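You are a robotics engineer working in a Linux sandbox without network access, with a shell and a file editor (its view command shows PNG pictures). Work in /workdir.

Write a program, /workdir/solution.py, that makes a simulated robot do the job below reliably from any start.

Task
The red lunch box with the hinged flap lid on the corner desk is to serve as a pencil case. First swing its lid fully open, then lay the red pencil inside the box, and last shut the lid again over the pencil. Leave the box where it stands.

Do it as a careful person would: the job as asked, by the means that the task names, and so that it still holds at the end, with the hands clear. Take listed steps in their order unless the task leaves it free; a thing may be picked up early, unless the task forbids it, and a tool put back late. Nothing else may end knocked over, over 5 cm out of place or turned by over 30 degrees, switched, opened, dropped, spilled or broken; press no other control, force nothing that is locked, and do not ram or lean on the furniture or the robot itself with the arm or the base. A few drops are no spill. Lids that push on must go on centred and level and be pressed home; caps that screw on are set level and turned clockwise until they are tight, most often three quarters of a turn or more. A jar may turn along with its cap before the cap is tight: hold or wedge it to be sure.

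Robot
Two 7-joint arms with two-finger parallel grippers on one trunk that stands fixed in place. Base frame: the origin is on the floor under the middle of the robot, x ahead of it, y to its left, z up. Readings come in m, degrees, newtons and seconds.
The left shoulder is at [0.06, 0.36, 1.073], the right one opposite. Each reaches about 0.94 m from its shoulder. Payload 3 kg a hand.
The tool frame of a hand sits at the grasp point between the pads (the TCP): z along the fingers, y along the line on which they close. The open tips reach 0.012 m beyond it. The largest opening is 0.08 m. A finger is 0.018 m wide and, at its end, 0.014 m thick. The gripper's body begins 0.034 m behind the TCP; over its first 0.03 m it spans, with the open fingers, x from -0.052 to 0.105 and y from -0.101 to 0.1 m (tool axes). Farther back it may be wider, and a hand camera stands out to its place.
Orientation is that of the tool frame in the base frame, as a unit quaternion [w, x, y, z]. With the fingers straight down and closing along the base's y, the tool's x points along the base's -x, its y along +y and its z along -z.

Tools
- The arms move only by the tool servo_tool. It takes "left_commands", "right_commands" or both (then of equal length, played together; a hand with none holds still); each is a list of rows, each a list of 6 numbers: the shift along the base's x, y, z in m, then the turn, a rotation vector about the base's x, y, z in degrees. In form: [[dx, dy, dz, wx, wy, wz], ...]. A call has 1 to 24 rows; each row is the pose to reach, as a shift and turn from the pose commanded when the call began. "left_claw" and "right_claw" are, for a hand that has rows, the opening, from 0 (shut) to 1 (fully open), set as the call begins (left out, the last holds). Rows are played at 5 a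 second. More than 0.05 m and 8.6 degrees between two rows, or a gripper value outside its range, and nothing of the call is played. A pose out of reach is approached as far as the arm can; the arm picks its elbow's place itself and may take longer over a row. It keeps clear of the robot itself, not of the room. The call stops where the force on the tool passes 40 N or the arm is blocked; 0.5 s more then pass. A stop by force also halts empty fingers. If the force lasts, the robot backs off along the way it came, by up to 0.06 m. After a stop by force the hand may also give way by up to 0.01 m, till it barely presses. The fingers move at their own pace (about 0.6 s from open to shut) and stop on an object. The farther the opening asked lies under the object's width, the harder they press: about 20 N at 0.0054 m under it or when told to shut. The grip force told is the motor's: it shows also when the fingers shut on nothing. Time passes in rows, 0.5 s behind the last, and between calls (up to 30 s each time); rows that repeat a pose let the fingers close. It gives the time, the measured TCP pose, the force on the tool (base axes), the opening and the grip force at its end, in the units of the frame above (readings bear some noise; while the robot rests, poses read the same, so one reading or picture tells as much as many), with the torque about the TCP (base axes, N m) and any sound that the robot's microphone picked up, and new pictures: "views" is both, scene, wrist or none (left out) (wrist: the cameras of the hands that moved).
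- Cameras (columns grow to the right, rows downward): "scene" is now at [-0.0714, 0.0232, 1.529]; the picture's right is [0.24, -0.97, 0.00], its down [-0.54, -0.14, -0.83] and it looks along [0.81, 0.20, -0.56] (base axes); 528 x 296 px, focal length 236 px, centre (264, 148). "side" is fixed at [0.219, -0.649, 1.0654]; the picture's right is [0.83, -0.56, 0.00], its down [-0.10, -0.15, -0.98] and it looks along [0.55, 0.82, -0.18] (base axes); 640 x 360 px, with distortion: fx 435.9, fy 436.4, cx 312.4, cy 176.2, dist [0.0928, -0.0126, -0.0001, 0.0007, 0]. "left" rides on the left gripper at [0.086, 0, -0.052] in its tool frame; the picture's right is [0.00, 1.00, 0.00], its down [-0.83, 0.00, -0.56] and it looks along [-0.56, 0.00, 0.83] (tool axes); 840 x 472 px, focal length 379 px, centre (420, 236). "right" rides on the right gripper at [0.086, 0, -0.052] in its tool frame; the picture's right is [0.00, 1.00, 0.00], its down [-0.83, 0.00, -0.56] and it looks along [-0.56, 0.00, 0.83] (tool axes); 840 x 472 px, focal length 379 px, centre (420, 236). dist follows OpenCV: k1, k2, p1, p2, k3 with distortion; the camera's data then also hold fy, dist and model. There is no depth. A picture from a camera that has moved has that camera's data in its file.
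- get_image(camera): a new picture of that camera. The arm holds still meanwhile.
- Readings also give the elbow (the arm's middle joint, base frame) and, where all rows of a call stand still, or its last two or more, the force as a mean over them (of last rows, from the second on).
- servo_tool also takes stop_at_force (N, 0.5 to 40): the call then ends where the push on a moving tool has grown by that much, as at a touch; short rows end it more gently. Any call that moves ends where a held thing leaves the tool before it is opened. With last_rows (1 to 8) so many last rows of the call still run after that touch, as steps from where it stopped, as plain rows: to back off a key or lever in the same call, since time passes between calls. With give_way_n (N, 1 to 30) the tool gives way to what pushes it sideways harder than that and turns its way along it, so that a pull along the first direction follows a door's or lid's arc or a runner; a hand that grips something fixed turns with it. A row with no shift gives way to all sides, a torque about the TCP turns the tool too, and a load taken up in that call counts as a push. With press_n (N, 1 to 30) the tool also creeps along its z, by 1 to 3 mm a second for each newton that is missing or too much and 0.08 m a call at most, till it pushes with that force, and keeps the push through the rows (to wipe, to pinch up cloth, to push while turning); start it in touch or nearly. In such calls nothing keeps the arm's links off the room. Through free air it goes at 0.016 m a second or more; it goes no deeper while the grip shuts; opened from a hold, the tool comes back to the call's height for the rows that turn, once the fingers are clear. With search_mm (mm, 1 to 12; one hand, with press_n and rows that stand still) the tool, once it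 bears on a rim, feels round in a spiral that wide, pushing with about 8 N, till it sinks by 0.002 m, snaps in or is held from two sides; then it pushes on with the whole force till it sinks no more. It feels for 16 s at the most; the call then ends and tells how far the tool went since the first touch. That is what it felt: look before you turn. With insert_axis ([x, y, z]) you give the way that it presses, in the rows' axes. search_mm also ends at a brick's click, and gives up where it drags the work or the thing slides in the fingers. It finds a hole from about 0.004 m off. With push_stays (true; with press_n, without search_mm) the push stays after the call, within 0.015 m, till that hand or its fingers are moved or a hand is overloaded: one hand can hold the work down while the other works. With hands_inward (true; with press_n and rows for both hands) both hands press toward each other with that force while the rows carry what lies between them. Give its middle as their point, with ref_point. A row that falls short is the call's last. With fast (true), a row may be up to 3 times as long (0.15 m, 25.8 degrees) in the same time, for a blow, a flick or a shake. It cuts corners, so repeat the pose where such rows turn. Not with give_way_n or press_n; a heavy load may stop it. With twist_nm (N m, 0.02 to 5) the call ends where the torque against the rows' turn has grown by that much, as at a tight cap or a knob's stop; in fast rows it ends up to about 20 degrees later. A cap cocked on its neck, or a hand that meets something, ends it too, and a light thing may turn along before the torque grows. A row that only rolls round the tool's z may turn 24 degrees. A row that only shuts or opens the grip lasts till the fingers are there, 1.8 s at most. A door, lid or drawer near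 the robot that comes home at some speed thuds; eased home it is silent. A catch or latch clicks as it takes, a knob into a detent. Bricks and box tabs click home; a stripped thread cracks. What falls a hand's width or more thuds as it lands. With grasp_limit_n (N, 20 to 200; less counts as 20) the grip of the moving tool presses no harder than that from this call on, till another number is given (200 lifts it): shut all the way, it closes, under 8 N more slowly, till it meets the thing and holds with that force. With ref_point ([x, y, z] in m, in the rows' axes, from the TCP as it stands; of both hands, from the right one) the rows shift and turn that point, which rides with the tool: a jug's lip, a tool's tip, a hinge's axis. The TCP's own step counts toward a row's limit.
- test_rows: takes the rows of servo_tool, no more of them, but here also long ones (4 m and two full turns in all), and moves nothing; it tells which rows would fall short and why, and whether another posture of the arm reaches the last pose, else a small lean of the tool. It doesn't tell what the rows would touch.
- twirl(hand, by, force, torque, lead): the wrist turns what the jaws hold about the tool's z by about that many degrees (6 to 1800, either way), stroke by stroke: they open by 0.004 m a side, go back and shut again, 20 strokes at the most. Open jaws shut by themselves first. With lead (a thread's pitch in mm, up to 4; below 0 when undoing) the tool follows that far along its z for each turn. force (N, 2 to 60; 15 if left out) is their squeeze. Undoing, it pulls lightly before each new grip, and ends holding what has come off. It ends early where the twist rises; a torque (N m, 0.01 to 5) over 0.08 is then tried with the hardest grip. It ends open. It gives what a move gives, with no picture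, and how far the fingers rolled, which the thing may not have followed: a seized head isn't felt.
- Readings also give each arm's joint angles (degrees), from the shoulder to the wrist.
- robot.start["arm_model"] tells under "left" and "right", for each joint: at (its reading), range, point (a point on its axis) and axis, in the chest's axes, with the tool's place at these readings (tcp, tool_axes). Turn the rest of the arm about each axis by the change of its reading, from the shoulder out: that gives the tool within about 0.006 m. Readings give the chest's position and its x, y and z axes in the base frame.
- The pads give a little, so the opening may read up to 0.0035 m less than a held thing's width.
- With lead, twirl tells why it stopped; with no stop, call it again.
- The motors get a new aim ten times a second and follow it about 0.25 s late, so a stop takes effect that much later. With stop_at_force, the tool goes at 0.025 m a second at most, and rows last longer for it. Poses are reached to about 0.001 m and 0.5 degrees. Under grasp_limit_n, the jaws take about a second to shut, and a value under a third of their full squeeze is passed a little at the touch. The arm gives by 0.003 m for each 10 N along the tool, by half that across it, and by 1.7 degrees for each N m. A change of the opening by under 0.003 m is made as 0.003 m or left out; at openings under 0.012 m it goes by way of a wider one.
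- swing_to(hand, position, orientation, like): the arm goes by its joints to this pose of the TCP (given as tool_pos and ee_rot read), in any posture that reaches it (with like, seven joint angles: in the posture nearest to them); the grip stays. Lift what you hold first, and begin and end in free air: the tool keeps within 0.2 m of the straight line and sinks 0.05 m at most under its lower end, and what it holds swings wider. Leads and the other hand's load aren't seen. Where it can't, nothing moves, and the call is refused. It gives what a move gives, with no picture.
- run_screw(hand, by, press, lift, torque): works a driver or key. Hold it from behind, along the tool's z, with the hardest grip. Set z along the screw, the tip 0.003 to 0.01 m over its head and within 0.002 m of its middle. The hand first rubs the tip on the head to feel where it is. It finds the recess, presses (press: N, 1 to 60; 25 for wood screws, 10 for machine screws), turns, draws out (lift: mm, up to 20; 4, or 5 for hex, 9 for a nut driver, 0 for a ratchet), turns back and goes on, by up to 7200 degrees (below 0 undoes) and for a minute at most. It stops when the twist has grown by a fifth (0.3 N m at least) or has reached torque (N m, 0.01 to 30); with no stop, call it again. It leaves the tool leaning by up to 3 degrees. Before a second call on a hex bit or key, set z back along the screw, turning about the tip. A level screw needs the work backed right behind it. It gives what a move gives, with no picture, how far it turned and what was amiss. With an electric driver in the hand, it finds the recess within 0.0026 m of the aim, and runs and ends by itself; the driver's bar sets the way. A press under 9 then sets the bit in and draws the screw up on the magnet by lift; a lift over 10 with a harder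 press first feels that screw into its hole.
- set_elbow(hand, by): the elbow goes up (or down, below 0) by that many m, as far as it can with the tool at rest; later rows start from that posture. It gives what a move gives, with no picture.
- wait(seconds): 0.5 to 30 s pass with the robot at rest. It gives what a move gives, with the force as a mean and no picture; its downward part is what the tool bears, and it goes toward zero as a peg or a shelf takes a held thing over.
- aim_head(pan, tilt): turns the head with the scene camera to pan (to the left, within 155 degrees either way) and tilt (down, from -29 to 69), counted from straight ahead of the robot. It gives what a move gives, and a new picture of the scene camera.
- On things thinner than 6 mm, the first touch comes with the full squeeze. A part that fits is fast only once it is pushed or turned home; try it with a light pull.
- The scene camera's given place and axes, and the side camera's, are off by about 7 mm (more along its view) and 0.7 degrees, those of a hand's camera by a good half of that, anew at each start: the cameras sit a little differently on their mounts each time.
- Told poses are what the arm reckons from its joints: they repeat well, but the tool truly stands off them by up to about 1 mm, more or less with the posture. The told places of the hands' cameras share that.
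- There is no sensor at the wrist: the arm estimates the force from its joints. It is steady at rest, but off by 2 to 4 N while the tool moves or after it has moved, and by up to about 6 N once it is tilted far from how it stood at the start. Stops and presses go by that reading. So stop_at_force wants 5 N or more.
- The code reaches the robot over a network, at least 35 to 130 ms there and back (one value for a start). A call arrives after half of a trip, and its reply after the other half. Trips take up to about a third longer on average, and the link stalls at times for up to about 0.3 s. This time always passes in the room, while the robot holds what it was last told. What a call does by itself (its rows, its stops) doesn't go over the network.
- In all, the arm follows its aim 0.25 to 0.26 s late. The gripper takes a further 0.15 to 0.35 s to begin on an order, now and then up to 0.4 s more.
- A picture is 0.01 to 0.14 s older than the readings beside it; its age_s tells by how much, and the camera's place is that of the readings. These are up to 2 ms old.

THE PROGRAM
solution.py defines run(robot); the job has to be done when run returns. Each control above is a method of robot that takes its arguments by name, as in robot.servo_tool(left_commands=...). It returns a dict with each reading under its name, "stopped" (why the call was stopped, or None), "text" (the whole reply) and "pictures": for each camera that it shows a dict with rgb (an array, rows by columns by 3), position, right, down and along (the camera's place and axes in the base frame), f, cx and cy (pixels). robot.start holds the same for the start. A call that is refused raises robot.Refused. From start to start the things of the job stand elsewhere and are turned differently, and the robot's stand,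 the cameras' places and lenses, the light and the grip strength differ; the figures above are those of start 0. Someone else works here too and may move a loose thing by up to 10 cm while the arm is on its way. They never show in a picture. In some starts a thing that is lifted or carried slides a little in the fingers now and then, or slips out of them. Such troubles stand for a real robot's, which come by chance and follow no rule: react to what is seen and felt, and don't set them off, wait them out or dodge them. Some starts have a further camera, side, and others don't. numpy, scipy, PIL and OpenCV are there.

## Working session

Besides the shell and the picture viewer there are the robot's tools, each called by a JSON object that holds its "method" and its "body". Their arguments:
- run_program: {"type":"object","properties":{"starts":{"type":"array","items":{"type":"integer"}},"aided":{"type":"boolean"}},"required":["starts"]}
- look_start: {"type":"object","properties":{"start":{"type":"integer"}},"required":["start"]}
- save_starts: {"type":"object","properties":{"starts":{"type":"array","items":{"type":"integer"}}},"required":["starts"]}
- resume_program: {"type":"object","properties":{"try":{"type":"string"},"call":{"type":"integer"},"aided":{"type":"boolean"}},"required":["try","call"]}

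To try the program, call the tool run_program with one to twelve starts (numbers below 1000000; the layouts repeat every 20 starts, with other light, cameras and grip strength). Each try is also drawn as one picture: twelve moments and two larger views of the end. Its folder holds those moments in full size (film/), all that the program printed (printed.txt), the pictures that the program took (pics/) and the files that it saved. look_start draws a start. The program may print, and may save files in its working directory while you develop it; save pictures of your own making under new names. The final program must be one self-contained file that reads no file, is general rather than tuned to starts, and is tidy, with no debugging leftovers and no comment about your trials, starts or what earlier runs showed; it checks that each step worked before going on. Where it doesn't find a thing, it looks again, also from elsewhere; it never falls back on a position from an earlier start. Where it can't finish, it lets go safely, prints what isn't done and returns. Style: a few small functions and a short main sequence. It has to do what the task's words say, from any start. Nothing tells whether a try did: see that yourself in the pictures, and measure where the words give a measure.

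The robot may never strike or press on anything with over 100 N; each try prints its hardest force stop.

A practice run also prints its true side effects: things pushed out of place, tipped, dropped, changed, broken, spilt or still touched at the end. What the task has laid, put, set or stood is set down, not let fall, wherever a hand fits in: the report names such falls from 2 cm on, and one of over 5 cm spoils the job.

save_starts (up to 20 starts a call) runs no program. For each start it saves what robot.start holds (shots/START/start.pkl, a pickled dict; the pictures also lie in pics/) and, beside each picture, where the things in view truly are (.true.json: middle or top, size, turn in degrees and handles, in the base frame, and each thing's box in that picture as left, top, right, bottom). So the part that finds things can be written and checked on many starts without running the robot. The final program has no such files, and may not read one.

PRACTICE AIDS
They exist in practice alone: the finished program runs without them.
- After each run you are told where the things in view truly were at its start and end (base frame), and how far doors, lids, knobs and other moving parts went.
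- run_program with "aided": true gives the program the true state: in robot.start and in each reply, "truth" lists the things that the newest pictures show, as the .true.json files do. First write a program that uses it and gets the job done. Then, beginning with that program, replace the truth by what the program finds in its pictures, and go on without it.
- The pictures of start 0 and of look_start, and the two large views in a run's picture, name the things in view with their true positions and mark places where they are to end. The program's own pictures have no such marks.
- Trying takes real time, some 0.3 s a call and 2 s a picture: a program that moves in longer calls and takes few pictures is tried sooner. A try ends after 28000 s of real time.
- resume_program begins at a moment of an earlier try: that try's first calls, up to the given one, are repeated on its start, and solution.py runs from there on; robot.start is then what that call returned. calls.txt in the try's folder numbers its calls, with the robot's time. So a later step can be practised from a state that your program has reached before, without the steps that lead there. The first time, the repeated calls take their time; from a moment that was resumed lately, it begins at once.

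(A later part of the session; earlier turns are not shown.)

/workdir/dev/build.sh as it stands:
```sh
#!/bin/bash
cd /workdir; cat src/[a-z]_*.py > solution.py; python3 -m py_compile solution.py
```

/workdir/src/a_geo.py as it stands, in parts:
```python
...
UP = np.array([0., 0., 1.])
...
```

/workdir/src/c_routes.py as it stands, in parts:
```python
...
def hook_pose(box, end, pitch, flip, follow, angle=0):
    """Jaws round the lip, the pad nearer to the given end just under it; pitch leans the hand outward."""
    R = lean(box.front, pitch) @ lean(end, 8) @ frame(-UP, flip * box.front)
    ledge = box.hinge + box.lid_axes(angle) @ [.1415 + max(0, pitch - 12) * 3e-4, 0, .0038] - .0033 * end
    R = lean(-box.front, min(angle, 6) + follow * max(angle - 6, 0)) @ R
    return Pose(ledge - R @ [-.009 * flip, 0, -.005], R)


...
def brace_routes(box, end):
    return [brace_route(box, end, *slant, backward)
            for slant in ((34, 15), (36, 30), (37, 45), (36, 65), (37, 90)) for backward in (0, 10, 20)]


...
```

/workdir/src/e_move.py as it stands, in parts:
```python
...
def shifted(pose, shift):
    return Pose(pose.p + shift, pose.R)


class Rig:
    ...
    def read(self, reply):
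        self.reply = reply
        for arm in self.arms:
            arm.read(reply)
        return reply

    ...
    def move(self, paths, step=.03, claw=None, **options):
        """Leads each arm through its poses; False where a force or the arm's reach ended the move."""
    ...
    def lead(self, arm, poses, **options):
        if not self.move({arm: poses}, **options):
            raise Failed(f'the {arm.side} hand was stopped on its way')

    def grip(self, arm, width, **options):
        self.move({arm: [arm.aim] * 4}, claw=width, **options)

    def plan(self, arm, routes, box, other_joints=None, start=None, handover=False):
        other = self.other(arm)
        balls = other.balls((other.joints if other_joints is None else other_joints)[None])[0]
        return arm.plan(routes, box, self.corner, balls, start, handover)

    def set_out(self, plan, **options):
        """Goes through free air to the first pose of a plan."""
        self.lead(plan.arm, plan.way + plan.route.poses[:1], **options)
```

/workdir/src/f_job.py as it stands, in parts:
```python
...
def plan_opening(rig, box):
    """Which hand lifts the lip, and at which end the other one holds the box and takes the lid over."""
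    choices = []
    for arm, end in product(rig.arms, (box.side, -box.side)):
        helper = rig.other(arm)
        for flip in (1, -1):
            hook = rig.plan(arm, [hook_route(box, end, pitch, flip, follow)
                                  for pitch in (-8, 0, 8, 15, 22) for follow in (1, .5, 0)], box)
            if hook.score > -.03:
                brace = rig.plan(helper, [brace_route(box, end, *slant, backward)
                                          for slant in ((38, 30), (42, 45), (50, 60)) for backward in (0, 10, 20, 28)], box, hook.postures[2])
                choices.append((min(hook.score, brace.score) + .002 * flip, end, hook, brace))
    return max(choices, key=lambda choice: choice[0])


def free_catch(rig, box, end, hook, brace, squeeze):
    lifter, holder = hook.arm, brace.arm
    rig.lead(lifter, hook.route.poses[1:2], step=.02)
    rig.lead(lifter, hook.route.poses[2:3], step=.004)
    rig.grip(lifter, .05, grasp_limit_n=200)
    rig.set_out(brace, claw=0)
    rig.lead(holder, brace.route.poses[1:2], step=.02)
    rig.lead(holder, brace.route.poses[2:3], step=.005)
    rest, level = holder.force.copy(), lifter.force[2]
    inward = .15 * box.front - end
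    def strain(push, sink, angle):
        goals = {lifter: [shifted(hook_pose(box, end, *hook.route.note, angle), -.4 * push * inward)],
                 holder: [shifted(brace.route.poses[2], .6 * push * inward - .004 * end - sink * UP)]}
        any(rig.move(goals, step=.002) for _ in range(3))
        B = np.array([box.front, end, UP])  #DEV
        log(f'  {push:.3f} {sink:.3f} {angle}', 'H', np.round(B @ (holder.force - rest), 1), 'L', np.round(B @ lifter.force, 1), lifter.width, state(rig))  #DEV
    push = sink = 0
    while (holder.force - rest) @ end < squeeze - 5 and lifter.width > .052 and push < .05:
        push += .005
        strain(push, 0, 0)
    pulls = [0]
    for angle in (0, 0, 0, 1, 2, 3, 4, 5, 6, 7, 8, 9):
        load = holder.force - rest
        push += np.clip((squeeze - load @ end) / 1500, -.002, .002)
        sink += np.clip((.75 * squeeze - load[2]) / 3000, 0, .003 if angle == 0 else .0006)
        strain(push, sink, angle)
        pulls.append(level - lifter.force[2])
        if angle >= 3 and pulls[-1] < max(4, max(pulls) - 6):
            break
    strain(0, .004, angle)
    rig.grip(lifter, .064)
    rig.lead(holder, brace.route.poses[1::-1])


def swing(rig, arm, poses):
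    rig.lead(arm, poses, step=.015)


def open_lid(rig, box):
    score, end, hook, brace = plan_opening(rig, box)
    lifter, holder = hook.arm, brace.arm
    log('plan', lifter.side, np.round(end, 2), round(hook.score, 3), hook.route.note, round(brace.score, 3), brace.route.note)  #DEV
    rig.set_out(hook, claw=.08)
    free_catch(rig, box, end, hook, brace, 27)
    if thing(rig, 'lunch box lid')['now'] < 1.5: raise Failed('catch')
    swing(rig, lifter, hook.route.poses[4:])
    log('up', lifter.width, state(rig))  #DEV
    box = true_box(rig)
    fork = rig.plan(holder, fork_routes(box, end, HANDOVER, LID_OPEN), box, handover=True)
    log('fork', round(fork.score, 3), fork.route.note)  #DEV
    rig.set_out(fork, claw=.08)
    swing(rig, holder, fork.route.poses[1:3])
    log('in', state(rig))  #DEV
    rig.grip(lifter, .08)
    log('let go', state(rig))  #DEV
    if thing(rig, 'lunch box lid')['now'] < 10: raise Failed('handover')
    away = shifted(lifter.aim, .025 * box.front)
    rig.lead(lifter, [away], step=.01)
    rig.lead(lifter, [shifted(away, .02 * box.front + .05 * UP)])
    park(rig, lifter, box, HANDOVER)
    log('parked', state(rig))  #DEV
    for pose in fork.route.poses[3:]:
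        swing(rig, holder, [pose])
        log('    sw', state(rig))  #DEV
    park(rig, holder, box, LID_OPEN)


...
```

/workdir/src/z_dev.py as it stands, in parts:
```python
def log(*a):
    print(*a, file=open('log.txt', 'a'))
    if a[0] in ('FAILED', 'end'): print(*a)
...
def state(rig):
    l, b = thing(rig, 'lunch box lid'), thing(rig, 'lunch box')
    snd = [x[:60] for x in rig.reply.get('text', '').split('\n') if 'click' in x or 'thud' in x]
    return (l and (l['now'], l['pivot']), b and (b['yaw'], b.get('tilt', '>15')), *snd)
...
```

```bash
cd /workdir; python3 - <<'E'
s=open('src/f_job.py').read()
a=s.index("                brace = rig.plan(helper"); b=s.index("                choices.append")
s=s[:a]+"                brace = rig.plan(helper, brace_routes(box, end), box, hook.postures[2])\n"+s[b:]
a=s.index("def free_catch"); b=s.index("def swing")
s=s[:a]+'''def free_catch(rig, box, end, hook, brace, squeeze):
    """Clamps the box between the hooked hand and the other one and lifts the lip till its pull gives."""
    lifter, holder = hook.arm, brace.arm
    rig.lead(holder, brace.route.poses[1:2], step=.02)
    rig.move({holder: brace.route.poses[2:3]}, step=.005)
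    rest, level = holder.force.copy(), lifter.force[2]
    inward = .33 * box.front - end

    def strain(push, sink, angle):
        goals = {lifter: [shifted(hook_pose(box, end, *hook.route.note, angle), -.4 * push * inward)],
                 holder: [shifted(brace.route.poses[2], .6 * push * inward - .004 * end - sink * UP)]}
        any(rig.move(goals, step=.002) for _ in range(3))
        B = np.array([box.front, end, UP])  #DEV
        log(f'  {push:.3f} {sink:.3f} {angle}', 'H', np.round(B @ (holder.force - rest)), 'L', np.round(B @ lifter.force), round(level - lifter.force[2], 1), lifter.width, state(rig))  #DEV
        return holder.force - rest

    push = sink = 0
    load = np.zeros(3)
    while load @ end < squeeze - 4 and lifter.width > .052 and push < .05:
        push += np.clip((squeeze - load @ end) / 1200, .003, .008)
        load = strain(push, 0, 0)
    pulls = [0]
    for angle in (0, 0, 1.5, 3, 4, 5, 6, 7, 8, 9):
        push += np.clip((squeeze - load @ end) / 1500, -.002, .002)
        sink += np.clip((.65 * squeeze - load[2]) / 2000, 0, .004 if angle == 0 else .0006)
        load = strain(push, sink, angle)
        pulls.append(level - lifter.force[2])
        freed = angle >= 4 and pulls[-1] < max(4, max(pulls) - 6)
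        if freed or lifter.width < .052:
            break
    strain(0, .002, angle * freed)
    rig.lead(holder, brace.route.poses[1::-1])
    return freed


'''+s[b:]
s=s.replace('''    free_catch(rig, box, end, hook, brace, 27)
''','''    rig.lead(lifter, hook.route.poses[1:2], step=.02)
    rig.lead(lifter, hook.route.poses[2:3], step=.004)
    rig.grip(lifter, .05, grasp_limit_n=200)
    rig.set_out(brace, claw=0)
    any(free_catch(rig, box, end, hook, brace, squeeze) for squeeze in (22, 27))
    rig.lead(holder, [shifted(holder.aim, .06 * UP)])
''')
open('src/f_job.py','w').write(s)
E
bash dev/build.sh
```

```text
(no output)
```

{"method": "run_program", "body": {"starts": [0,2,6,10,11,12,15,19], "aided": true}}

```text
start 0: the program ran to its end; ended at 41 s after 19 calls; force stops 0; side effects: lunch box lid is still touched; picture: runs/043_start0/film.png
truly, at the start (base frame, m): lunch box lid middle [0.753, -0.151, 0.797], turned to -0.0 degrees (shut 0.0, open 105.0); pencil middle [0.686, 0.051, 0.734], turned -30.0 degrees; circuit sketch middle [0.657, 0.114, 0.73], its own corners [[0.549, 0.132, 0.73], [0.631, 0.008, 0.73], [0.764, 0.096, 0.73], [0.683, 0.22, 0.73]], 100% lying open; memory card box middle [0.769, 0.281, 0.741], turned 20.0 degrees; coaster middle [0.769, 0.281, 0.732], turned 0.0 degrees
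truly, at the end (base frame, m): lunch box lid middle [0.752, -0.147, 0.804], turned to 4.4 degrees (shut 0.0, open 105.0); pencil middle [0.686, 0.051, 0.734], turned -30.0 degrees; lunch box top [0.752, -0.147, 0.735], turned 1.0 degrees; lunch box middle [0.752, -0.147, 0.753], turned 1.0 degrees; timing sketch middle [0.712, -0.118, 0.73], its own corners [[0.691, -0.27, 0.73], [0.841, -0.202, 0.73], [0.733, 0.035, 0.73], [0.583, -0.034, 0.731]], 100% lying open; pen middle [0.921, -0.25, 0.734], turned 0.0 degrees; fleece wrap middle [0.82, -0.511, 0.79], its own corners [[1.117, -0.591, 0.765], [0.635, -0.237, 0.658], [0.739, -0.497, 0.42], [1.018, -0.633, 0.594]], 17% lying open; circuit sketch middle [0.657, 0.114, 0.73], its own corners [[0.549, 0.132, 0.73], [0.631, 0.008, 0.73], [0.764, 0.096, 0.73], [0.683, 0.22, 0.73]], 100% lying open; office chair seat middle [0.965, -0.426, 0.556], turned to -0.0 degrees (shut 0.0, open 360.0); test wire middle [0.884, 0.134, 0.731]; mug middle [0.897, 0.132, 0.773], turned 170.0 degrees; mug cover middle [0.915, 0.129, 0.834], turned 0.0 degrees
truly, parts that move: lunch box lid turns from 0 (shut) to 105 (open) degrees: -0 at the start, -0 to 5.6 on the way, 4.4 at the end; office chair seat turns from 0 (shut) to 360 (open) degrees: -0 at the start, -0 to -0 on the way, -0 at the end
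FAILED the left hand was stopped on its way
end ((4.4, [0.75, -0.076, 0.776]), (1.0, 1))

start 2: the program ran to its end; ended at 43 s after 20 calls; force stops 1, the hardest at 40 N; side effects: none; picture: runs/043_start2/film.png
truly, at the start (base frame, m): lunch box lid middle [0.753, -0.111, 0.797], turned to -0.0 degrees (shut 0.0, open 105.0); pencil middle [0.744, 0.097, 0.734], turned 57.0 degrees; circuit sketch middle [0.707, 0.114, 0.73], its own corners [[0.599, 0.132, 0.73], [0.681, 0.008, 0.73], [0.814, 0.096, 0.73], [0.733, 0.22, 0.73]], 100% lying open; memory card box middle [0.819, 0.281, 0.741], turned 20.0 degrees; coaster middle [0.819, 0.281, 0.732], turned 0.0 degrees; mug cover middle [0.965, 0.129, 0.834], turned 0.0 degrees
truly, at the end (base frame, m): lunch box lid middle [0.745, -0.102, 0.801], turned to 2.6 degrees (shut 0.0, open 105.0); pencil middle [0.744, 0.097, 0.734], turned 57.0 degrees; lunch box top [0.746, -0.1, 0.734], turned -20.0 degrees; timing sketch middle [0.76, -0.117, 0.73], its own corners [[0.74, -0.27, 0.73], [0.89, -0.2, 0.73], [0.78, 0.036, 0.73], [0.63, -0.034, 0.731]], 100% lying open; lunch box middle [0.746, -0.1, 0.752], turned -20.0 degrees; circuit sketch middle [0.707, 0.114, 0.73], its own corners [[0.599, 0.132, 0.73], [0.681, 0.008, 0.73], [0.814, 0.096, 0.73], [0.733, 0.22, 0.73]], 100% lying open; pen middle [0.971, -0.25, 0.734], turned 0.0 degrees; fleece wrap middle [0.87, -0.511, 0.79], its own corners [[1.167, -0.591, 0.765], [0.685, -0.237, 0.658], [0.789, -0.497, 0.42], [1.068, -0.633, 0.594]], 17% lying open; test wire middle [0.934, 0.134, 0.731]; mug middle [0.947, 0.132, 0.773], turned 170.0 degrees; mug cover middle [0.965, 0.129, 0.834], turned 0.0 degrees; office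 chair seat middle [1.015, -0.426, 0.556], turned to -0.0 degrees (shut 0.0, open 360.0); memory card box middle [0.819, 0.281, 0.741], turned 20.0 degrees; coaster middle [0.819, 0.281, 0.732], turned 0.0 degrees
truly, parts that move: lunch box lid turns from 0 (shut) to 105 (open) degrees: -0 at the start, -0 to 7.1 on the way, 2.6 at the end; office chair seat turns from 0 (shut) to 360 (open) degrees: -0 at the start, -0 to -0 on the way, -0 at the end
FAILED the left hand was stopped on its way
end ((2.6, [0.77, -0.033, 0.775]), (-20.0, 0))

start 6: the program ran to its end; ended at 48 s after 26 calls; force stops 0; side effects: none; picture: runs/043_start6/film.png
truly, at the start (base frame, m): lunch box lid middle [0.635, -0.111, 0.797], turned to -0.0 degrees (shut 0.0, open 105.0); pencil middle [0.602, 0.185, 0.734], turned 76.0 degrees; circuit sketch middle [0.607, 0.114, 0.73], its own corners [[0.499, 0.132, 0.73], [0.581, 0.008, 0.73], [0.714, 0.096, 0.73], [0.633, 0.22, 0.73]], 100% lying open; mug cover middle [0.865, 0.129, 0.834], turned 0.0 degrees; memory card box middle [0.719, 0.281, 0.741], turned 20.0 degrees; coaster middle [0.719, 0.281, 0.732], turned 0.0 degrees; mug middle [0.847, 0.132, 0.773], turned 170.0 degrees; test wire middle [0.834, 0.134, 0.731]; lunch box middle [0.638, -0.112, 0.752], turned -104.0 degrees; timing sketch middle [0.662, -0.118, 0.73], its own corners [[0.641, -0.271, 0.73], [0.791, -0.202, 0.73], [0.682, 0.034, 0.73], [0.533, -0.035, 0.731]], 100% lying open
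truly, at the end (base frame, m): lunch box lid middle [0.65, -0.114, 0.797], turned to -0.0 degrees (shut 0.0, open 105.0); pencil middle [0.602, 0.185, 0.734], turned 76.0 degrees; lunch box middle [0.652, -0.114, 0.752], turned -93.0 degrees; timing sketch middle [0.664, -0.118, 0.73], its own corners [[0.645, -0.27, 0.73], [0.794, -0.199, 0.73], [0.682, 0.035, 0.73], [0.533, -0.036, 0.731]], 100% lying open; circuit sketch middle [0.607, 0.114, 0.73], its own corners [[0.499, 0.132, 0.73], [0.581, 0.008, 0.73], [0.714, 0.096, 0.73], [0.633, 0.22, 0.73]], 100% lying open; fleece wrap middle [0.77, -0.512, 0.79], its own corners [[1.067, -0.591, 0.765], [0.585, -0.237, 0.658], [0.693, -0.498, 0.42], [0.968, -0.633, 0.594]], 17% lying open; pen middle [0.871, -0.25, 0.734], turned 0.0 degrees; test wire middle [0.834, 0.134, 0.731]; mug middle [0.847, 0.132, 0.773], turned 170.0 degrees; mug cover middle [0.865, 0.129, 0.834], turned 0.0 degrees; memory card box middle [0.719, 0.281, 0.741], turned 20.0 degrees; coaster middle [0.719, 0.281, 0.732], turned 0.0 degrees
truly, parts that move: lunch box lid turns from 0 (shut) to 105 (open) degrees: -0 at the start, -0 to 0.1 on the way, -0 at the end
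FAILED catch
end ((-0.0, [0.723, -0.118, 0.775]), (-93.0, 0))

start 10: the program ran to its end; ended at 122 s after 56 calls; force stops 1, the hardest at 40 N; side effects: lunch box was pushed out of place; lunch box was dropped, not set down; picture: runs/043_start10/film.png
truly, at the start (base frame, m): lunch box lid middle [0.765, -0.197, 0.797], turned to -0.0 degrees (shut 0.0, open 105.0); pencil middle [0.764, 0.098, 0.734], turned -139.0 degrees; circuit sketch middle [0.707, 0.114, 0.73], its own corners [[0.599, 0.132, 0.73], [0.681, 0.008, 0.73], [0.814, 0.096, 0.73], [0.733, 0.22, 0.73]], 100% lying open; memory card box middle [0.819, 0.281, 0.741], turned 20.0 degrees; coaster middle [0.819, 0.281, 0.732], turned 0.0 degrees; mug cover middle [0.965, 0.129, 0.834], turned 0.0 degrees; mug middle [0.947, 0.132, 0.773], turned 170.0 degrees; test wire middle [0.934, 0.134, 0.731]; lunch box middle [0.763, -0.199, 0.752], turned 135.0 degrees
truly, at the end (base frame, m): lunch box lid middle [0.493, -0.234, 0.07], turned to 2.6 degrees (shut 0.0, open 105.0); pencil middle [0.764, 0.098, 0.734], turned -139.0 degrees
truly, parts that move: lunch box lid turns from 0 (shut) to 105 (open) degrees: -0 at the start, -0 to 105 on the way, 2.6 at the end; office chair seat turns from 0 (shut) to 360 (open) degrees: -0 at the start, -0 to -0 on the way, -0 at the end
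end ((2.6, [0.449, -0.292, 0.045]), (143.0, '>15'), 'heard: thud, thud')

start 11: the program ran to its end; ended at 76 s after 42 calls; force stops 0; side effects: lunch box is still touched; lunch box lid is still touched; picture: runs/043_start11/film.png
truly, at the start (base frame, m): lunch box lid middle [0.677, -0.123, 0.797], turned to -0.0 degrees (shut 0.0, open 105.0); pencil middle [0.76, 0.134, 0.734], turned 123.0 degrees; circuit sketch middle [0.657, 0.114, 0.73], its own corners [[0.549, 0.132, 0.73], [0.631, 0.008, 0.73], [0.764, 0.096, 0.73], [0.683, 0.22, 0.73]], 100% lying open; fleece wrap middle [0.82, -0.511, 0.79], its own corners [[1.117, -0.591, 0.765], [0.635, -0.237, 0.658], [0.739, -0.497, 0.42], [1.018, -0.633, 0.594]], 17% lying open; memory card box middle [0.769, 0.281, 0.741], turned 20.0 degrees; lunch box middle [0.677, -0.12, 0.752], turned 6.0 degrees; coaster middle [0.769, 0.281, 0.732], turned 0.0 degrees
truly, at the end (base frame, m): lunch box lid middle [0.679, -0.12, 0.801], turned to 0.0 degrees (shut 0.0, open 105.0); pencil middle [0.76, 0.134, 0.734], turned 123.0 degrees; lunch box middle [0.677, -0.118, 0.755], turned 2.0 degrees; timing sketch middle [0.711, -0.118, 0.73], its own corners [[0.688, -0.27, 0.73], [0.839, -0.204, 0.73], [0.734, 0.034, 0.73], [0.583, -0.032, 0.731]], 100% lying open; pen middle [0.921, -0.25, 0.734], turned 0.0 degrees; circuit sketch middle [0.657, 0.114, 0.73], its own corners [[0.549, 0.132, 0.73], [0.631, 0.008, 0.73], [0.764, 0.096, 0.73], [0.683, 0.22, 0.73]], 100% lying open; fleece wrap middle [0.82, -0.511, 0.79], its own corners [[1.117, -0.591, 0.765], [0.635, -0.237, 0.658], [0.739, -0.497, 0.42], [1.018, -0.633, 0.594]], 17% lying open; test wire middle [0.884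, 0.134, 0.731]; mug middle [0.897, 0.132, 0.773], turned 170.0 degrees; mug cover middle [0.915, 0.129, 0.834], turned 0.0 degrees; office chair seat middle [0.965, -0.426, 0.556], turned to -0.0 degrees (shut 0.0, open 360.0)
truly, parts that move: lunch box lid turns from 0 (shut) to 105 (open) degrees: -0 at the start, -0 to 0.1 on the way, 0 at the end; office chair seat turns from 0 (shut) to 360 (open) degrees: -0 at the start, -0 to -0 on the way, -0 at the end
FAILED the left hand was stopped on its way
end ((0.0, [0.675, -0.047, 0.778]), (2.0, 2))

start 12: the program ran to its end; ended at 107 s after 51 calls; force stops 1, the hardest at 40 N; side effects: lunch box lid is still touched; picture: runs/043_start12/film.png
truly, at the start (base frame, m): lunch box lid middle [0.553, -0.216, 0.797], turned to -0.0 degrees (shut 0.0, open 105.0); pencil middle [0.619, 0.006, 0.734], turned 111.0 degrees; mug cover middle [0.815, 0.079, 0.834], turned 0.0 degrees; circuit sketch middle [0.557, 0.064, 0.73], its own corners [[0.449, 0.082, 0.73], [0.531, -0.042, 0.73], [0.664, 0.046, 0.73], [0.583, 0.17, 0.73]], 100% lying open; fleece wrap middle [0.72, -0.561, 0.79], its own corners [[1.017, -0.641, 0.765], [0.535, -0.287, 0.658], [0.639, -0.547, 0.42], [0.918, -0.683, 0.594]], 17% lying open; mug middle [0.797, 0.082, 0.773], turned 170.0 degrees; timing sketch middle [0.612, -0.168, 0.73], its own corners [[0.591, -0.321, 0.73], [0.741, -0.252, 0.73], [0.632, -0.016, 0.73], [0.483, -0.084, 0.731]], 100% lying open; memory card box middle [0.669, 0.231, 0.741], turned 20.0 degrees; test wire middle [0.784, 0.084, 0.731]; lunch box middle [0.554, -0.214, 0.752], turned -25.0 degrees; coaster middle [0.669, 0.231, 0.732], turned 0.0 degrees
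truly, at the end (base frame, m): lunch box lid middle [0.558, -0.19, 0.829], turned to 28.0 degrees (shut 0.0, open 105.0); pencil middle [0.619, 0.006, 0.734], turned 111.0 degrees; lunch box middle [0.55, -0.205, 0.752], turned -29.0 degrees; timing sketch middle [0.612, -0.167, 0.73], its own corners [[0.591, -0.32, 0.73], [0.741, -0.251, 0.73], [0.632, -0.015, 0.73], [0.483, -0.084, 0.731]], 100% lying open; circuit sketch middle [0.557, 0.064, 0.73], its own corners [[0.449, 0.082, 0.73], [0.531, -0.042, 0.73], [0.664, 0.046, 0.73], [0.583, 0.17, 0.73]], 100% lying open; pen middle [0.821, -0.3, 0.734], turned 0.0 degrees; test wire middle [0.784, 0.084, 0.731]; mug cover middle [0.815, 0.079, 0.834], turned 0.0 degrees; mug middle [0.797, 0.082, 0.773], turned 170.0 degrees; memory card box middle [0.669, 0.231, 0.741], turned 20.0 degrees; coaster middle [0.669, 0.231, 0.732], turned 0.0 degrees
truly, parts that move: lunch box lid turns from 0 (shut) to 105 (open) degrees: -0 at the start, -0 to 105 on the way, 28 at the end; office chair seat turns from 0 (shut) to 360 (open) degrees: -0 at the start, -0 to -0 on the way, -0 at the end
FAILED the right hand was stopped on its way
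end ((28.0, [0.585, -0.143, 0.775]), (-29.0, 0))

start 15: the program ran to its end; ended at 73 s after 41 calls; force stops 1, the hardest at 40 N; side effects: none; picture: runs/043_start15/film.png
truly, at the start (base frame, m): lunch box lid middle [0.709, -0.141, 0.797], turned to -0.0 degrees (shut 0.0, open 105.0); pencil middle [0.654, 0.193, 0.734], turned -94.0 degrees; circuit sketch middle [0.657, 0.114, 0.73], its own corners [[0.549, 0.132, 0.73], [0.631, 0.008, 0.73], [0.764, 0.096, 0.73], [0.683, 0.22, 0.73]], 100% lying open
truly, at the end (base frame, m): lunch box lid middle [0.69, -0.16, 0.797], turned to -0.0 degrees (shut 0.0, open 105.0); pencil middle [0.654, 0.193, 0.734], turned -94.0 degrees; timing sketch middle [0.709, -0.118, 0.73], its own corners [[0.687, -0.27, 0.73], [0.838, -0.203, 0.73], [0.731, 0.034, 0.73], [0.58, -0.033, 0.731]], 100% lying open; lunch box middle [0.687, -0.16, 0.752], turned 97.0 degrees; circuit sketch middle [0.657, 0.114, 0.73], its own corners [[0.549, 0.132, 0.73], [0.631, 0.008, 0.73], [0.764, 0.096, 0.73], [0.683, 0.22, 0.73]], 100% lying open; pen middle [0.921, -0.25, 0.734], turned 0.0 degrees; mug cover middle [0.915, 0.129, 0.834], turned 0.0 degrees; test wire middle [0.884, 0.134, 0.731]; mug middle [0.897, 0.132, 0.773], turned 170.0 degrees; memory card box middle [0.769, 0.281, 0.741], turned 20.0 degrees; coaster middle [0.769, 0.281, 0.732], turned 0.0 degrees; fleece wrap middle [0.82, -0.512, 0.79], its own corners [[1.117, -0.591, 0.765], [0.635, -0.237, 0.658], [0.74, -0.501, 0.42], [1.018, -0.633, 0.594]], 17% lying open; office chair seat middle [0.965, -0.426, 0.556], turned to -0.0 degrees (shut 0.0, open 360.0)
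truly, parts that move: lunch box lid turns from 0 (shut) to 105 (open) degrees: -0 at the start, -0 to 0.2 on the way, -0 at the end; office chair seat turns from 0 (shut) to 360 (open) degrees: -0 at the start, -0 to -0 on the way, -0 at the end
FAILED catch
end ((-0.0, [0.617, -0.169, 0.775]), (97.0, 0))

start 19: the program ran to its end; ended at 115 s after 56 calls; force stops 0; side effects: none; picture: runs/043_start19/film.png
truly, at the start (base frame, m): lunch box lid middle [0.695, -0.105, 0.797], turned to -0.0 degrees (shut 0.0, open 105.0); pencil middle [0.551, 0.116, 0.734], turned -130.0 degrees; fleece wrap middle [0.77, -0.461, 0.79], its own corners [[1.067, -0.541, 0.765], [0.585, -0.187, 0.658], [0.689, -0.447, 0.42], [0.968, -0.583, 0.594]], 17% lying open; mug cover middle [0.865, 0.179, 0.834], turned 0.0 degrees; lunch box middle [0.698, -0.105, 0.752], turned -91.0 degrees; circuit sketch middle [0.607, 0.164, 0.73], its own corners [[0.499, 0.182, 0.73], [0.581, 0.058, 0.73], [0.714, 0.146, 0.73], [0.633, 0.27, 0.73]], 100% lying open; timing sketch middle [0.662, -0.068, 0.73], its own corners [[0.641, -0.221, 0.73], [0.791, -0.152, 0.73], [0.682, 0.084, 0.73], [0.532, 0.015, 0.731]], 100% lying open; mug middle [0.847, 0.182, 0.773], turned 170.0 degrees; memory card box middle [0.719, 0.331, 0.741], turned 20.0 degrees; silver first monitor middle [0.975, 0.389, 1.245], turned to 0.0 degrees (shut 0.0, open 25.0); test wire middle [0.834, 0.184, 0.731]; coaster middle [0.719, 0.331, 0.732], turned 0.0 degrees; pen middle [0.871, -0.2, 0.734], turned 0.0 degrees
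truly, at the end (base frame, m): lunch box lid middle [0.806, -0.117, 0.84], turned to 105.0 degrees (shut 0.0, open 105.0); pencil middle [0.551, 0.116, 0.734], turned -130.0 degrees; lunch box top [0.694, -0.109, 0.734], turned -94.0 degrees; circuit sketch middle [0.607, 0.164, 0.73], its own corners [[0.499, 0.182, 0.73], [0.581, 0.058, 0.73], [0.714, 0.146, 0.73], [0.633, 0.27, 0.73]], 100% lying open
truly, parts that move: lunch box lid turns from 0 (shut) to 105 (open) degrees: -0 at the start, -0 to 105 on the way, 105 at the end; silver first monitor turns from 0 (shut) to 25 (open) degrees: 0 at the start, 0 to 0 on the way, 0 at the end
end ((105.0, [0.765, -0.114, 0.775]), None)
```

```bash
cd /workdir; ls -lt --time-style=full-iso runs | head -9 | awk '{print $7,$9}'; for s in 0 2 6 11 15; do echo == $s; grep -v ^park runs/043_start$s/log.txt | sed 's/; the commanded.*//; s/(the readings.*//' | cut -c1-140; done
```

```text
 
06:19:41.892182568 043_start10
06:19:03.288180722 043_start12
06:17:39.496176716 043_start11
06:17:18.960175735 043_start19
06:17:08.396175230 043_start6
06:16:35.500173657 043_start15
06:15:02.744169223 043_start2
06:14:34.624167878 043_start0
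== 0
plan right [-1.   -0.06  0.  ] 0.009 (0, 1, 1) 0.015 (37, 45, 10)
  0.008 0.000 0 H [-3. 11.  1.] L [  4. -10.  -1.] 2.2 0.0588 ((0.0, [0.752, -0.077, 0.775]), (1.0, 1))
  0.016 0.000 0 H [-7. 19.  3.] L [  8. -18.   0.] 0.8 0.0588 ((0.0, [0.752, -0.078, 0.774]), (1.0, 1))
  0.018 0.004 0 H [-8. 23.  8.] L [  9. -21.   1.] 0.6 0.059 ((0.1, [0.752, -0.079, 0.775]), (1.0, 1))
  0.017 0.007 0 H [-8. 23. 11.] L [  9. -21.   0.] 0.8 0.0592 ((0.1, [0.751, -0.079, 0.776]), (1.0, 1))
  0.017 0.008 1.5 H [-8. 22. 13.] L [  9. -19.  -8.] 9.2 0.0598 ((0.2, [0.751, -0.079, 0.777]), (1.0, 2))
  0.017 0.009 3 H [-5. 20. 11.] L [  8. -20.  -0.] 1.3 0.0594 ((4.8, [0.751, -0.079, 0.776]), (1.0, 1))
  0.018 0.009 4 H [-8. 21. 14.] L [  8. -23.  -0.] 1.4 0.0594 ((5.6, [0.751, -0.079, 0.777]), (2.0, 1))
  0.000 0.002 4 H [ 3.  2. -1.] L [-0. -3.  2.] -0.3 0.0586 ((4.6, [0.751, -0.075, 0.775]), (1.0, 1))
   !! None ['left hand out of reach, approached as far as the arm can: row 2 (row 2: the arm would meet the other arm; short by 0.005 m and 
FAILED the left hand was stopped on its way
end ((4.4, [0.75, -0.076, 0.776]), (1.0, 1))
== 2
plan right [-0.96  0.27 -0.  ] 0.01 (0, 1, 1) 0.023 (34, 15, 10)
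  0.008 0.000 0 H [-4. 10.  1.] L [  3. -10.   0.] 2.3 0.0589 ((0.0, [0.777, -0.041, 0.776]), (-18.0, 1))
  0.016 0.000 0 H [-7. 19.  1.] L [  6. -18.  -1.] 3.0 0.0589 ((0.0, [0.778, -0.043, 0.775]), (-18.0, 1))
  0.018 0.004 0 H [-7. 22.  6.] L [  7. -20.  -0.] 2.8 0.0589 ((0.1, [0.778, -0.044, 0.775]), (-19.0, 0))
  0.018 0.008 0 H [-7. 22. 10.] L [  8. -21.  -0.] 2.8 0.0588 ((0.1, [0.779, -0.044, 0.775]), (-19.0, 0))
  0.018 0.009 1.5 H [-7. 23. 12.] L [  7. -23.  -4.] 6.2 0.0588 ((0.1, [0.779, -0.044, 0.775]), (-19.0, 1))
  0.017 0.009 3 H [-7. 21.  9.] L [  9. -20.  -1.] 3.4 0.0588 ((4.3, [0.779, -0.044, 0.775]), (-19.0, 0))
  0.018 0.010 4 H [-7. 22.  9.] L [  8. -21.  -2.] 4.6 0.0587 ((5.1, [0.779, -0.044, 0.775]), (-19.0, 0))
   !! stopped in row 2 (left hand): the force on the tool passed its limit at 40 N 
  0.018 0.010 5 H [-8. 27.  9.] L [ 10. -29.  -1.] 3.0 0.0573 ((7.1, [0.781, -0.045, 0.775]), (-20.0, 0))
  0.000 0.002 5 H [-2.  9. -2.] L [  3. -10.   0.] 1.8 0.0571 ((5.0, [0.779, -0.04, 0.776]), (-19.0, 1))
   !! stopped in row 3 (right hand): the held thing left the tool
FAILED the left hand was stopped on its way
end ((2.6, [0.77, -0.033, 0.775]), (-20.0, 0))
== 6
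plan left [-0.25 -0.97  0.  ] 0.01 (0, 1, 1) 0.012 (37, 90, 20)
  0.008 0.000 0 H [-4. 10. -1.] L [ 7. -7.  3.] -3.4 0.059 ((-0.0, [0.711, -0.126, 0.777]), (-102.0, 1))
  0.016 0.000 0 H [-9. 17. -2.] L [ 10. -15.   5.] -5.5 0.0588 ((-0.0, [0.712, -0.127, 0.777]), (-102.0, 1))
  0.020 0.000 0 H [-10.  22.  -3.] L [ 11. -18.   6.] -6.2 0.0588 ((-0.0, [0.712, -0.127, 0.777]), (-102.0, 1))
  0.021 0.004 0 H [-8. 20.  1.] L [  9. -19.   4.] -4.1 0.0588 ((-0.0, [0.712, -0.126, 0.775]), (-102.0, 0))
  0.022 0.008 0 H [-8. 23. 10.] L [  9. -19.   2.] -2.1 0.0588 ((-0.0, [0.712, -0.125, 0.775]), (-102.0, 0))
  0.022 0.009 1.5 H [-8. 20.  8.] L [  6. -18.  -6.] 5.7 0.0586 ((0.1, [0.712, -0.125, 0.775]), (-102.0, 0))
  0.023 0.009 3 H [-8. 21. 12.] L [  7. -20.  -9.] 8.7 0.0586 ((0.1, [0.713, -0.124, 0.775]), (-102.0, 1))
  0.024 0.010 4 H [-6. 23. 14.] L [  6. -19. -10.] 10.2 0.0586 ((0.1, [0.713, -0.124, 0.776]), (-101.0, 1))
  0.023 0.010 5 H [-6. 21. 13.] L [  5. -19. -11.] 10.7 0.0586 ((0.1, [0.713, -0.123, 0.776]), (-101.0, 2))
  0.023 0.011 6 H [-6. 20. 12.] L [  7. -20. -10.] 9.4 0.0586 ((0.1, [0.713, -0.123, 0.777]), (-101.0, 3))
  0.025 0.011 7 H [-6. 20. 12.] L [  4. -20. -11.] 10.6 0.0586 ((0.1, [0.713, -0.123, 0.777]), (-101.0, 4))
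   !! stopped in row 3 (left hand): the held thing left the tool
   !! stopped in row 1 (left hand): the held thing left the tool
  0.026 0.012 8 H [-1.  0. -1.] L [ 0.  1. -0.] 0.1 0.0499 ((-0.0, [0.723, -0.118, 0.775]), (-93.0, 0))
  0.000 0.002 8 H [-1. -3. -2.] L [ 1.  2. -1.] 0.7 0.0499 ((-0.0, [0.723, -0.118, 0.775]), (-93.0, 0))
FAILED catch
end ((-0.0, [0.723, -0.118, 0.775]), (-93.0, 0))
== 11
plan right [-0.99 -0.11  0.  ] 0.009 (0, 1, 1) 0.011 (34, 15, 20)
  0.008 0.000 0 H [-3.  9.  1.] L [ 4. -7.  1.] -1.2 0.0605 ((0.0, [0.672, -0.049, 0.775]), (5.0, 0))
  0.016 0.000 0 H [-8. 18.  3.] L [  9. -17.  -0.] 0.1 0.0605 ((0.0, [0.672, -0.051, 0.775]), (4.0, 1))
  0.018 0.004 0 H [-10.  20.   8.] L [ 10. -19.   1.] -1.1 0.0605 ((0.1, [0.672, -0.051, 0.776]), (5.0, 1))
  0.019 0.007 0 H [-11.  22.  12.] L [ 11. -21.  -1.] 0.6 0.0605 ((0.1, [0.672, -0.052, 0.776]), (4.0, 1))
  0.019 0.008 1.5 H [-9. 21. 13.] L [ 10. -18.  -8.] 8.3 0.0605 ((0.1, [0.671, -0.052, 0.777]), (5.0, 2))
  0.020 0.008 3 H [-8. 20. 13.] L [  9. -19.  -9.] 8.8 0.0605 ((0.1, [0.671, -0.051, 0.777]), (5.0, 3))
  0.021 0.009 4 H [-9. 22. 14.] L [ 10. -20.  -9.] 9.1 0.061 ((0.1, [0.671, -0.05, 0.778]), (5.0, 4))
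  0.021 0.009 5 H [-7. 21. 13.] L [  9. -20.  -8.] 8.4 0.0614 ((0.1, [0.67, -0.05, 0.779]), (5.0, 5))
  0.022 0.010 6 H [-7. 20. 12.] L [  8. -18.  -9.] 8.7 0.0619 ((0.1, [0.67, -0.049, 0.779]), (5.0, 6))
  0.024 0.010 7 H [-8. 22. 14.] L [  9. -21.  -8.] 8.0 0.0622 ((0.1, [0.671, -0.05, 0.78]), (5.0, 7))
  0.024 0.010 8 H [-8. 22. 15.] L [  9. -21. -10.] 10.2 0.0622 ((0.1, [0.671, -0.049, 0.781]), (5.0, 8))
  0.024 0.010 9 H [-8. 22. 15.] L [  9. -21.  -9.] 8.9 0.0622 ((0.1, [0.671, -0.049, 0.781]), (5.0, 8))
  0.000 0.002 0 H [ 0.  1. -2.] L [ 3. -1.  3.] -3.4 0.057 ((-0.0, [0.675, -0.047, 0.779]), (3.0, 2))
  0.008 0.000 0 H [-4. 10.  0.] L [ 4. -9. -1.] 2.4 0.0564 ((0.0, [0.675, -0.048, 0.779]), (3.0, 2))
  0.016 0.000 0 H [-9. 18.  2.] L [  7. -16.  -3.] 4.8 0.0564 ((0.0, [0.674, -0.049, 0.777]), (2.0, 2))
  0.023 0.000 0 H [-10.  25.   1.] L [  9. -24.  -2.] 3.6 0.057 ((0.0, [0.674, -0.05, 0.775]), (3.0, 3))
  0.025 0.004 0 H [-10.  25.   5.] L [  9. -24.  -2.] 3.6 0.0575 ((0.0, [0.674, -0.051, 0.774]), (3.0, 3))
  0.026 0.008 0 H [-10.  26.   9.] L [ 10. -25.  -3.] 5.0 0.0581 ((0.0, [0.673, -0.051, 0.775]), (3.0, 2))
  0.027 0.009 1.5 H [-11.  28.   9.] L [  9. -25.  -6.] 7.6 0.0587 ((0.0, [0.672, -0.051, 0.776]), (4.0, 3))
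  0.026 0.009 3 H [-11.  28.  10.] L [  9. -25.  -6.] 7.8 0.0595 ((0.1, [0.672, -0.05, 0.778]), (4.0, 4))
  0.026 0.010 4 H [-11.  27.  12.] L [  9. -24.  -7.] 9.0 0.0602 ((0.1, [0.673, -0.05, 0.779]), (4.0, 5))
  0.026 0.010 5 H [-11.  27.  14.] L [ 10. -24.  -8.] 10.0 0.0607 ((0.1, [0.673, -0.05, 0.78]), (4.0, 6))
  0.026 0.011 6 H [-12.  27.  15.] L [ 10. -24.  -8.] 9.8 0.0612 ((0.1, [0.672, -0.05, 0.781]), (4.0, 7))
  0.026 0.012 7 H [-10.  25.  17.] L [ 11. -23.  -7.] 8.9 0.0619 ((0.1, [0.673, -0.05, 0.782]), (4.0, 7))
  0.027 0.012 8 H [-11.  28.  17.] L [ 11. -23.  -8.] 9.6 0.0622 ((0.1, [0.672, -0.05, 0.783]), (4.0, 8))
  0.027 0.012 9 H [-11.  27.  18.] L [  9. -24.  -9.] 10.7 0.0624 ((0.1, [0.673, -0.049, 0.783]), (4.0, 9))
  0.000 0.002 0 H [-2. -1.  1.] L [0. 1. 1.] 1.2 0.0561 ((-0.0, [0.677, -0.046, 0.777]), (2.0, 2))
   !! None ['left hand out of reach, approached as far as the arm can: row 1 (row 1: the arm would meet the other arm; short by 0.009 m and 
FAILED the left hand was stopped on its way
end ((0.0, [0.675, -0.047, 0.778]), (2.0, 2))
== 15
plan right [-0.33  0.94  0.  ] 0.008 (0, 1, 1) 0.022 (36, 30, 10)
  0.008 0.000 0 H [-5.  8. -0.] L [ 4. -9.  0.] -0.3 0.0587 ((0.0, [0.637, -0.169, 0.775]), (111.0, 1))
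  0.016 0.000 0 H [-9. 15.  0.] L [  8. -16.  -0.] 0.4 0.0587 ((0.0, [0.638, -0.169, 0.775]), (110.0, 1))
  0.022 0.000 0 H [-13.  21.   3.] L [ 10. -20.  -0.] 0.3 0.0586 ((0.0, [0.638, -0.17, 0.775]), (110.0, 1))
  0.022 0.004 0 H [-13.  22.   8.] L [ 12. -21.   1.] -0.7 0.0586 ((0.0, [0.637, -0.17, 0.775]), (110.0, 0))
  0.022 0.007 0 H [-14.  23.  13.] L [ 13. -22.   1.] -0.6 0.0586 ((0.0, [0.637, -0.17, 0.775]), (110.0, 0))
  0.022 0.008 1.5 H [-13.  22.  14.] L [ 13. -22.  -4.] 3.8 0.0585 ((0.1, [0.636, -0.17, 0.776]), (110.0, 1))
  0.021 0.008 3 H [-13.  23.  14.] L [ 10. -22. -11.] 10.6 0.0585 ((0.1, [0.636, -0.17, 0.776]), (110.0, 2))
  0.021 0.008 4 H [-13.  23.  15.] L [ 11. -21. -11.] 10.9 0.0585 ((0.1, [0.635, -0.169, 0.777]), (109.0, 3))
  0.020 0.008 5 H [-11.  21.  15.] L [ 10. -20. -12.] 11.5 0.0585 ((0.1, [0.635, -0.169, 0.777]), (109.0, 4))
  0.021 0.008 6 H [-12.  22.  15.] L [  8. -20. -12.] 11.9 0.0585 ((0.1, [0.635, -0.169, 0.778]), (109.0, 5))
  0.021 0.008 7 H [-10.  21.  15.] L [  9. -18. -12.] 12.0 0.0585 ((0.1, [0.634, -0.169, 0.779]), (109.0, 6))
  0.021 0.008 8 H [-10.  21.  15.] L [  9. -19. -13.] 13.0 0.0585 ((0.1, [0.634, -0.169, 0.78]), (109.0, 7))
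  0.022 0.008 9 H [-11.  21.  16.] L [ 10. -18. -12.] 11.8 0.0586 ((0.1, [0.634, -0.169, 0.781]), (109.0, 8))
  0.000 0.002 0 H [ 1.  2. -1.] L [-2. -3.  1.] -0.8 0.0554 ((-0.0, [0.637, -0.17, 0.776]), (112.0, 2))
  0.008 0.000 0 H [-5.  9.  2.] L [ 5. -9. -3.] 1.1 0.0553 ((0.0, [0.637, -0.171, 0.774]), (112.0, 2))
  0.016 0.000 0 H [-8. 15.  2.] L [  8. -17.  -4.] 1.6 0.0554 ((0.0, [0.637, -0.17, 0.775]), (111.0, 2))
  0.024 0.000 0 H [-11.  23.   4.] L [ 13. -23.  -4.] 1.5 0.0554 ((0.0, [0.637, -0.171, 0.775]), (111.0, 2))
  0.026 0.004 0 H [-13.  25.   7.] L [ 14. -25.  -5.] 2.9 0.0555 ((0.0, [0.637, -0.17, 0.776]), (110.0, 2))
  0.027 0.008 0 H [-13.  25.  12.] L [ 14. -26.  -7.] 4.7 0.0558 ((0.1, [0.637, -0.169, 0.777]), (109.0, 2))
  0.029 0.009 1.5 H [-13.  27.  13.] L [ 12. -27.  -7.] 4.8 0.056 ((0.1, [0.636, -0.169, 0.778]), (109.0, 3))
  0.028 0.009 3 H [-15.  27.  17.] L [ 12. -29. -10.] 8.1 0.056 ((0.1, [0.635, -0.169, 0.778]), (109.0, 4))
  0.028 0.009 4 H [-15.  27.  18.] L [ 12. -27. -11.] 9.0 0.0561 ((0.1, [0.635, -0.169, 0.778]), (109.0, 4))
  0.029 0.009 5 H [-16.  29.  19.] L [ 14. -28. -12.] 10.1 0.0561 ((0.2, [0.635, -0.169, 0.779]), (109.0, 5))
   !! stopped in row 2 (left hand): the force on the tool passed its limit at 40 N 
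  0.028 0.009 6 H [-6. 12.  6.] L [  6. -14.  -6.] 3.6 0.0494 ((-0.0, [0.617, -0.169, 0.775]), (97.0, 0))
  0.000 0.002 6 H [-0. -1.  1.] L [-0.  2. -0.] -1.9 0.0494 ((-0.0, [0.617, -0.169, 0.775]), (97.0, 0))
FAILED catch
end ((-0.0, [0.617, -0.169, 0.775]), (97.0, 0))
```

```bash
cd /workdir; ls dev; for f in dev/e*.py; do echo "$f: $(grep -m1 -E '^#|"""' $f | cut -c1-120) $(wc -l < $f)"; done | head -50; for d in runs/0[0-3]*; do n=$(ls $d/pics 2>/dev/null | grep -c png); [ $n -gt 4 ] && echo -n "$d:$n "; done
```

```text
build.sh
c1.py
cam.py
diag.py
e1.py
e10.py
e11.py
e12.py
e13.py
e14.py
e15.py
e16.py
e17.py
e18.py
e19.py
e2.py
e20.py
e21.py
e22.py
e23.py
e24.py
e25.py
e26.py
e27.py
e28.py
e29.py
e3.py
e30.py
e31.py
e32.py
e33.py
e4.py
e5.py
e6.py
e7.py
e8.py
e9.py
kin.py
last.sh
lib0.py
logs.sh
m.jpg
mont.py
scenes.png
sides.jpg
summ.py
t.py
t2.py
tab.py
dev/e1.py:  25
dev/e10.py:  30
dev/e11.py:  31
dev/e12.py:  38
dev/e13.py:  40
dev/e14.py:  41
dev/e15.py:  41
dev/e16.py:  23
dev/e17.py:  33
dev/e18.py:  25
dev/e19.py:  44
dev/e2.py:  21
dev/e20.py:  35
dev/e21.py:  42
dev/e22.py:  39
dev/e23.py:  30
dev/e24.py:  39
dev/e25.py:  39
dev/e26.py:  37
dev/e27.py:  41
dev/e28.py:  47
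dev/e29.py:  45
dev/e3.py:  31
dev/e30.py:  38
dev/e31.py:  47
dev/e32.py:  23
dev/e33.py:  30
dev/e4.py:  25
dev/e5.py:  20
dev/e6.py:  37
dev/e7.py:  33
dev/e8.py:  24
dev/e9.py:  14
runs/032_start19:6 runs/033_start19:7 runs/035_start19:10 runs/036_start2:5 runs/037_start5:5 runs/038_start2:6 
```

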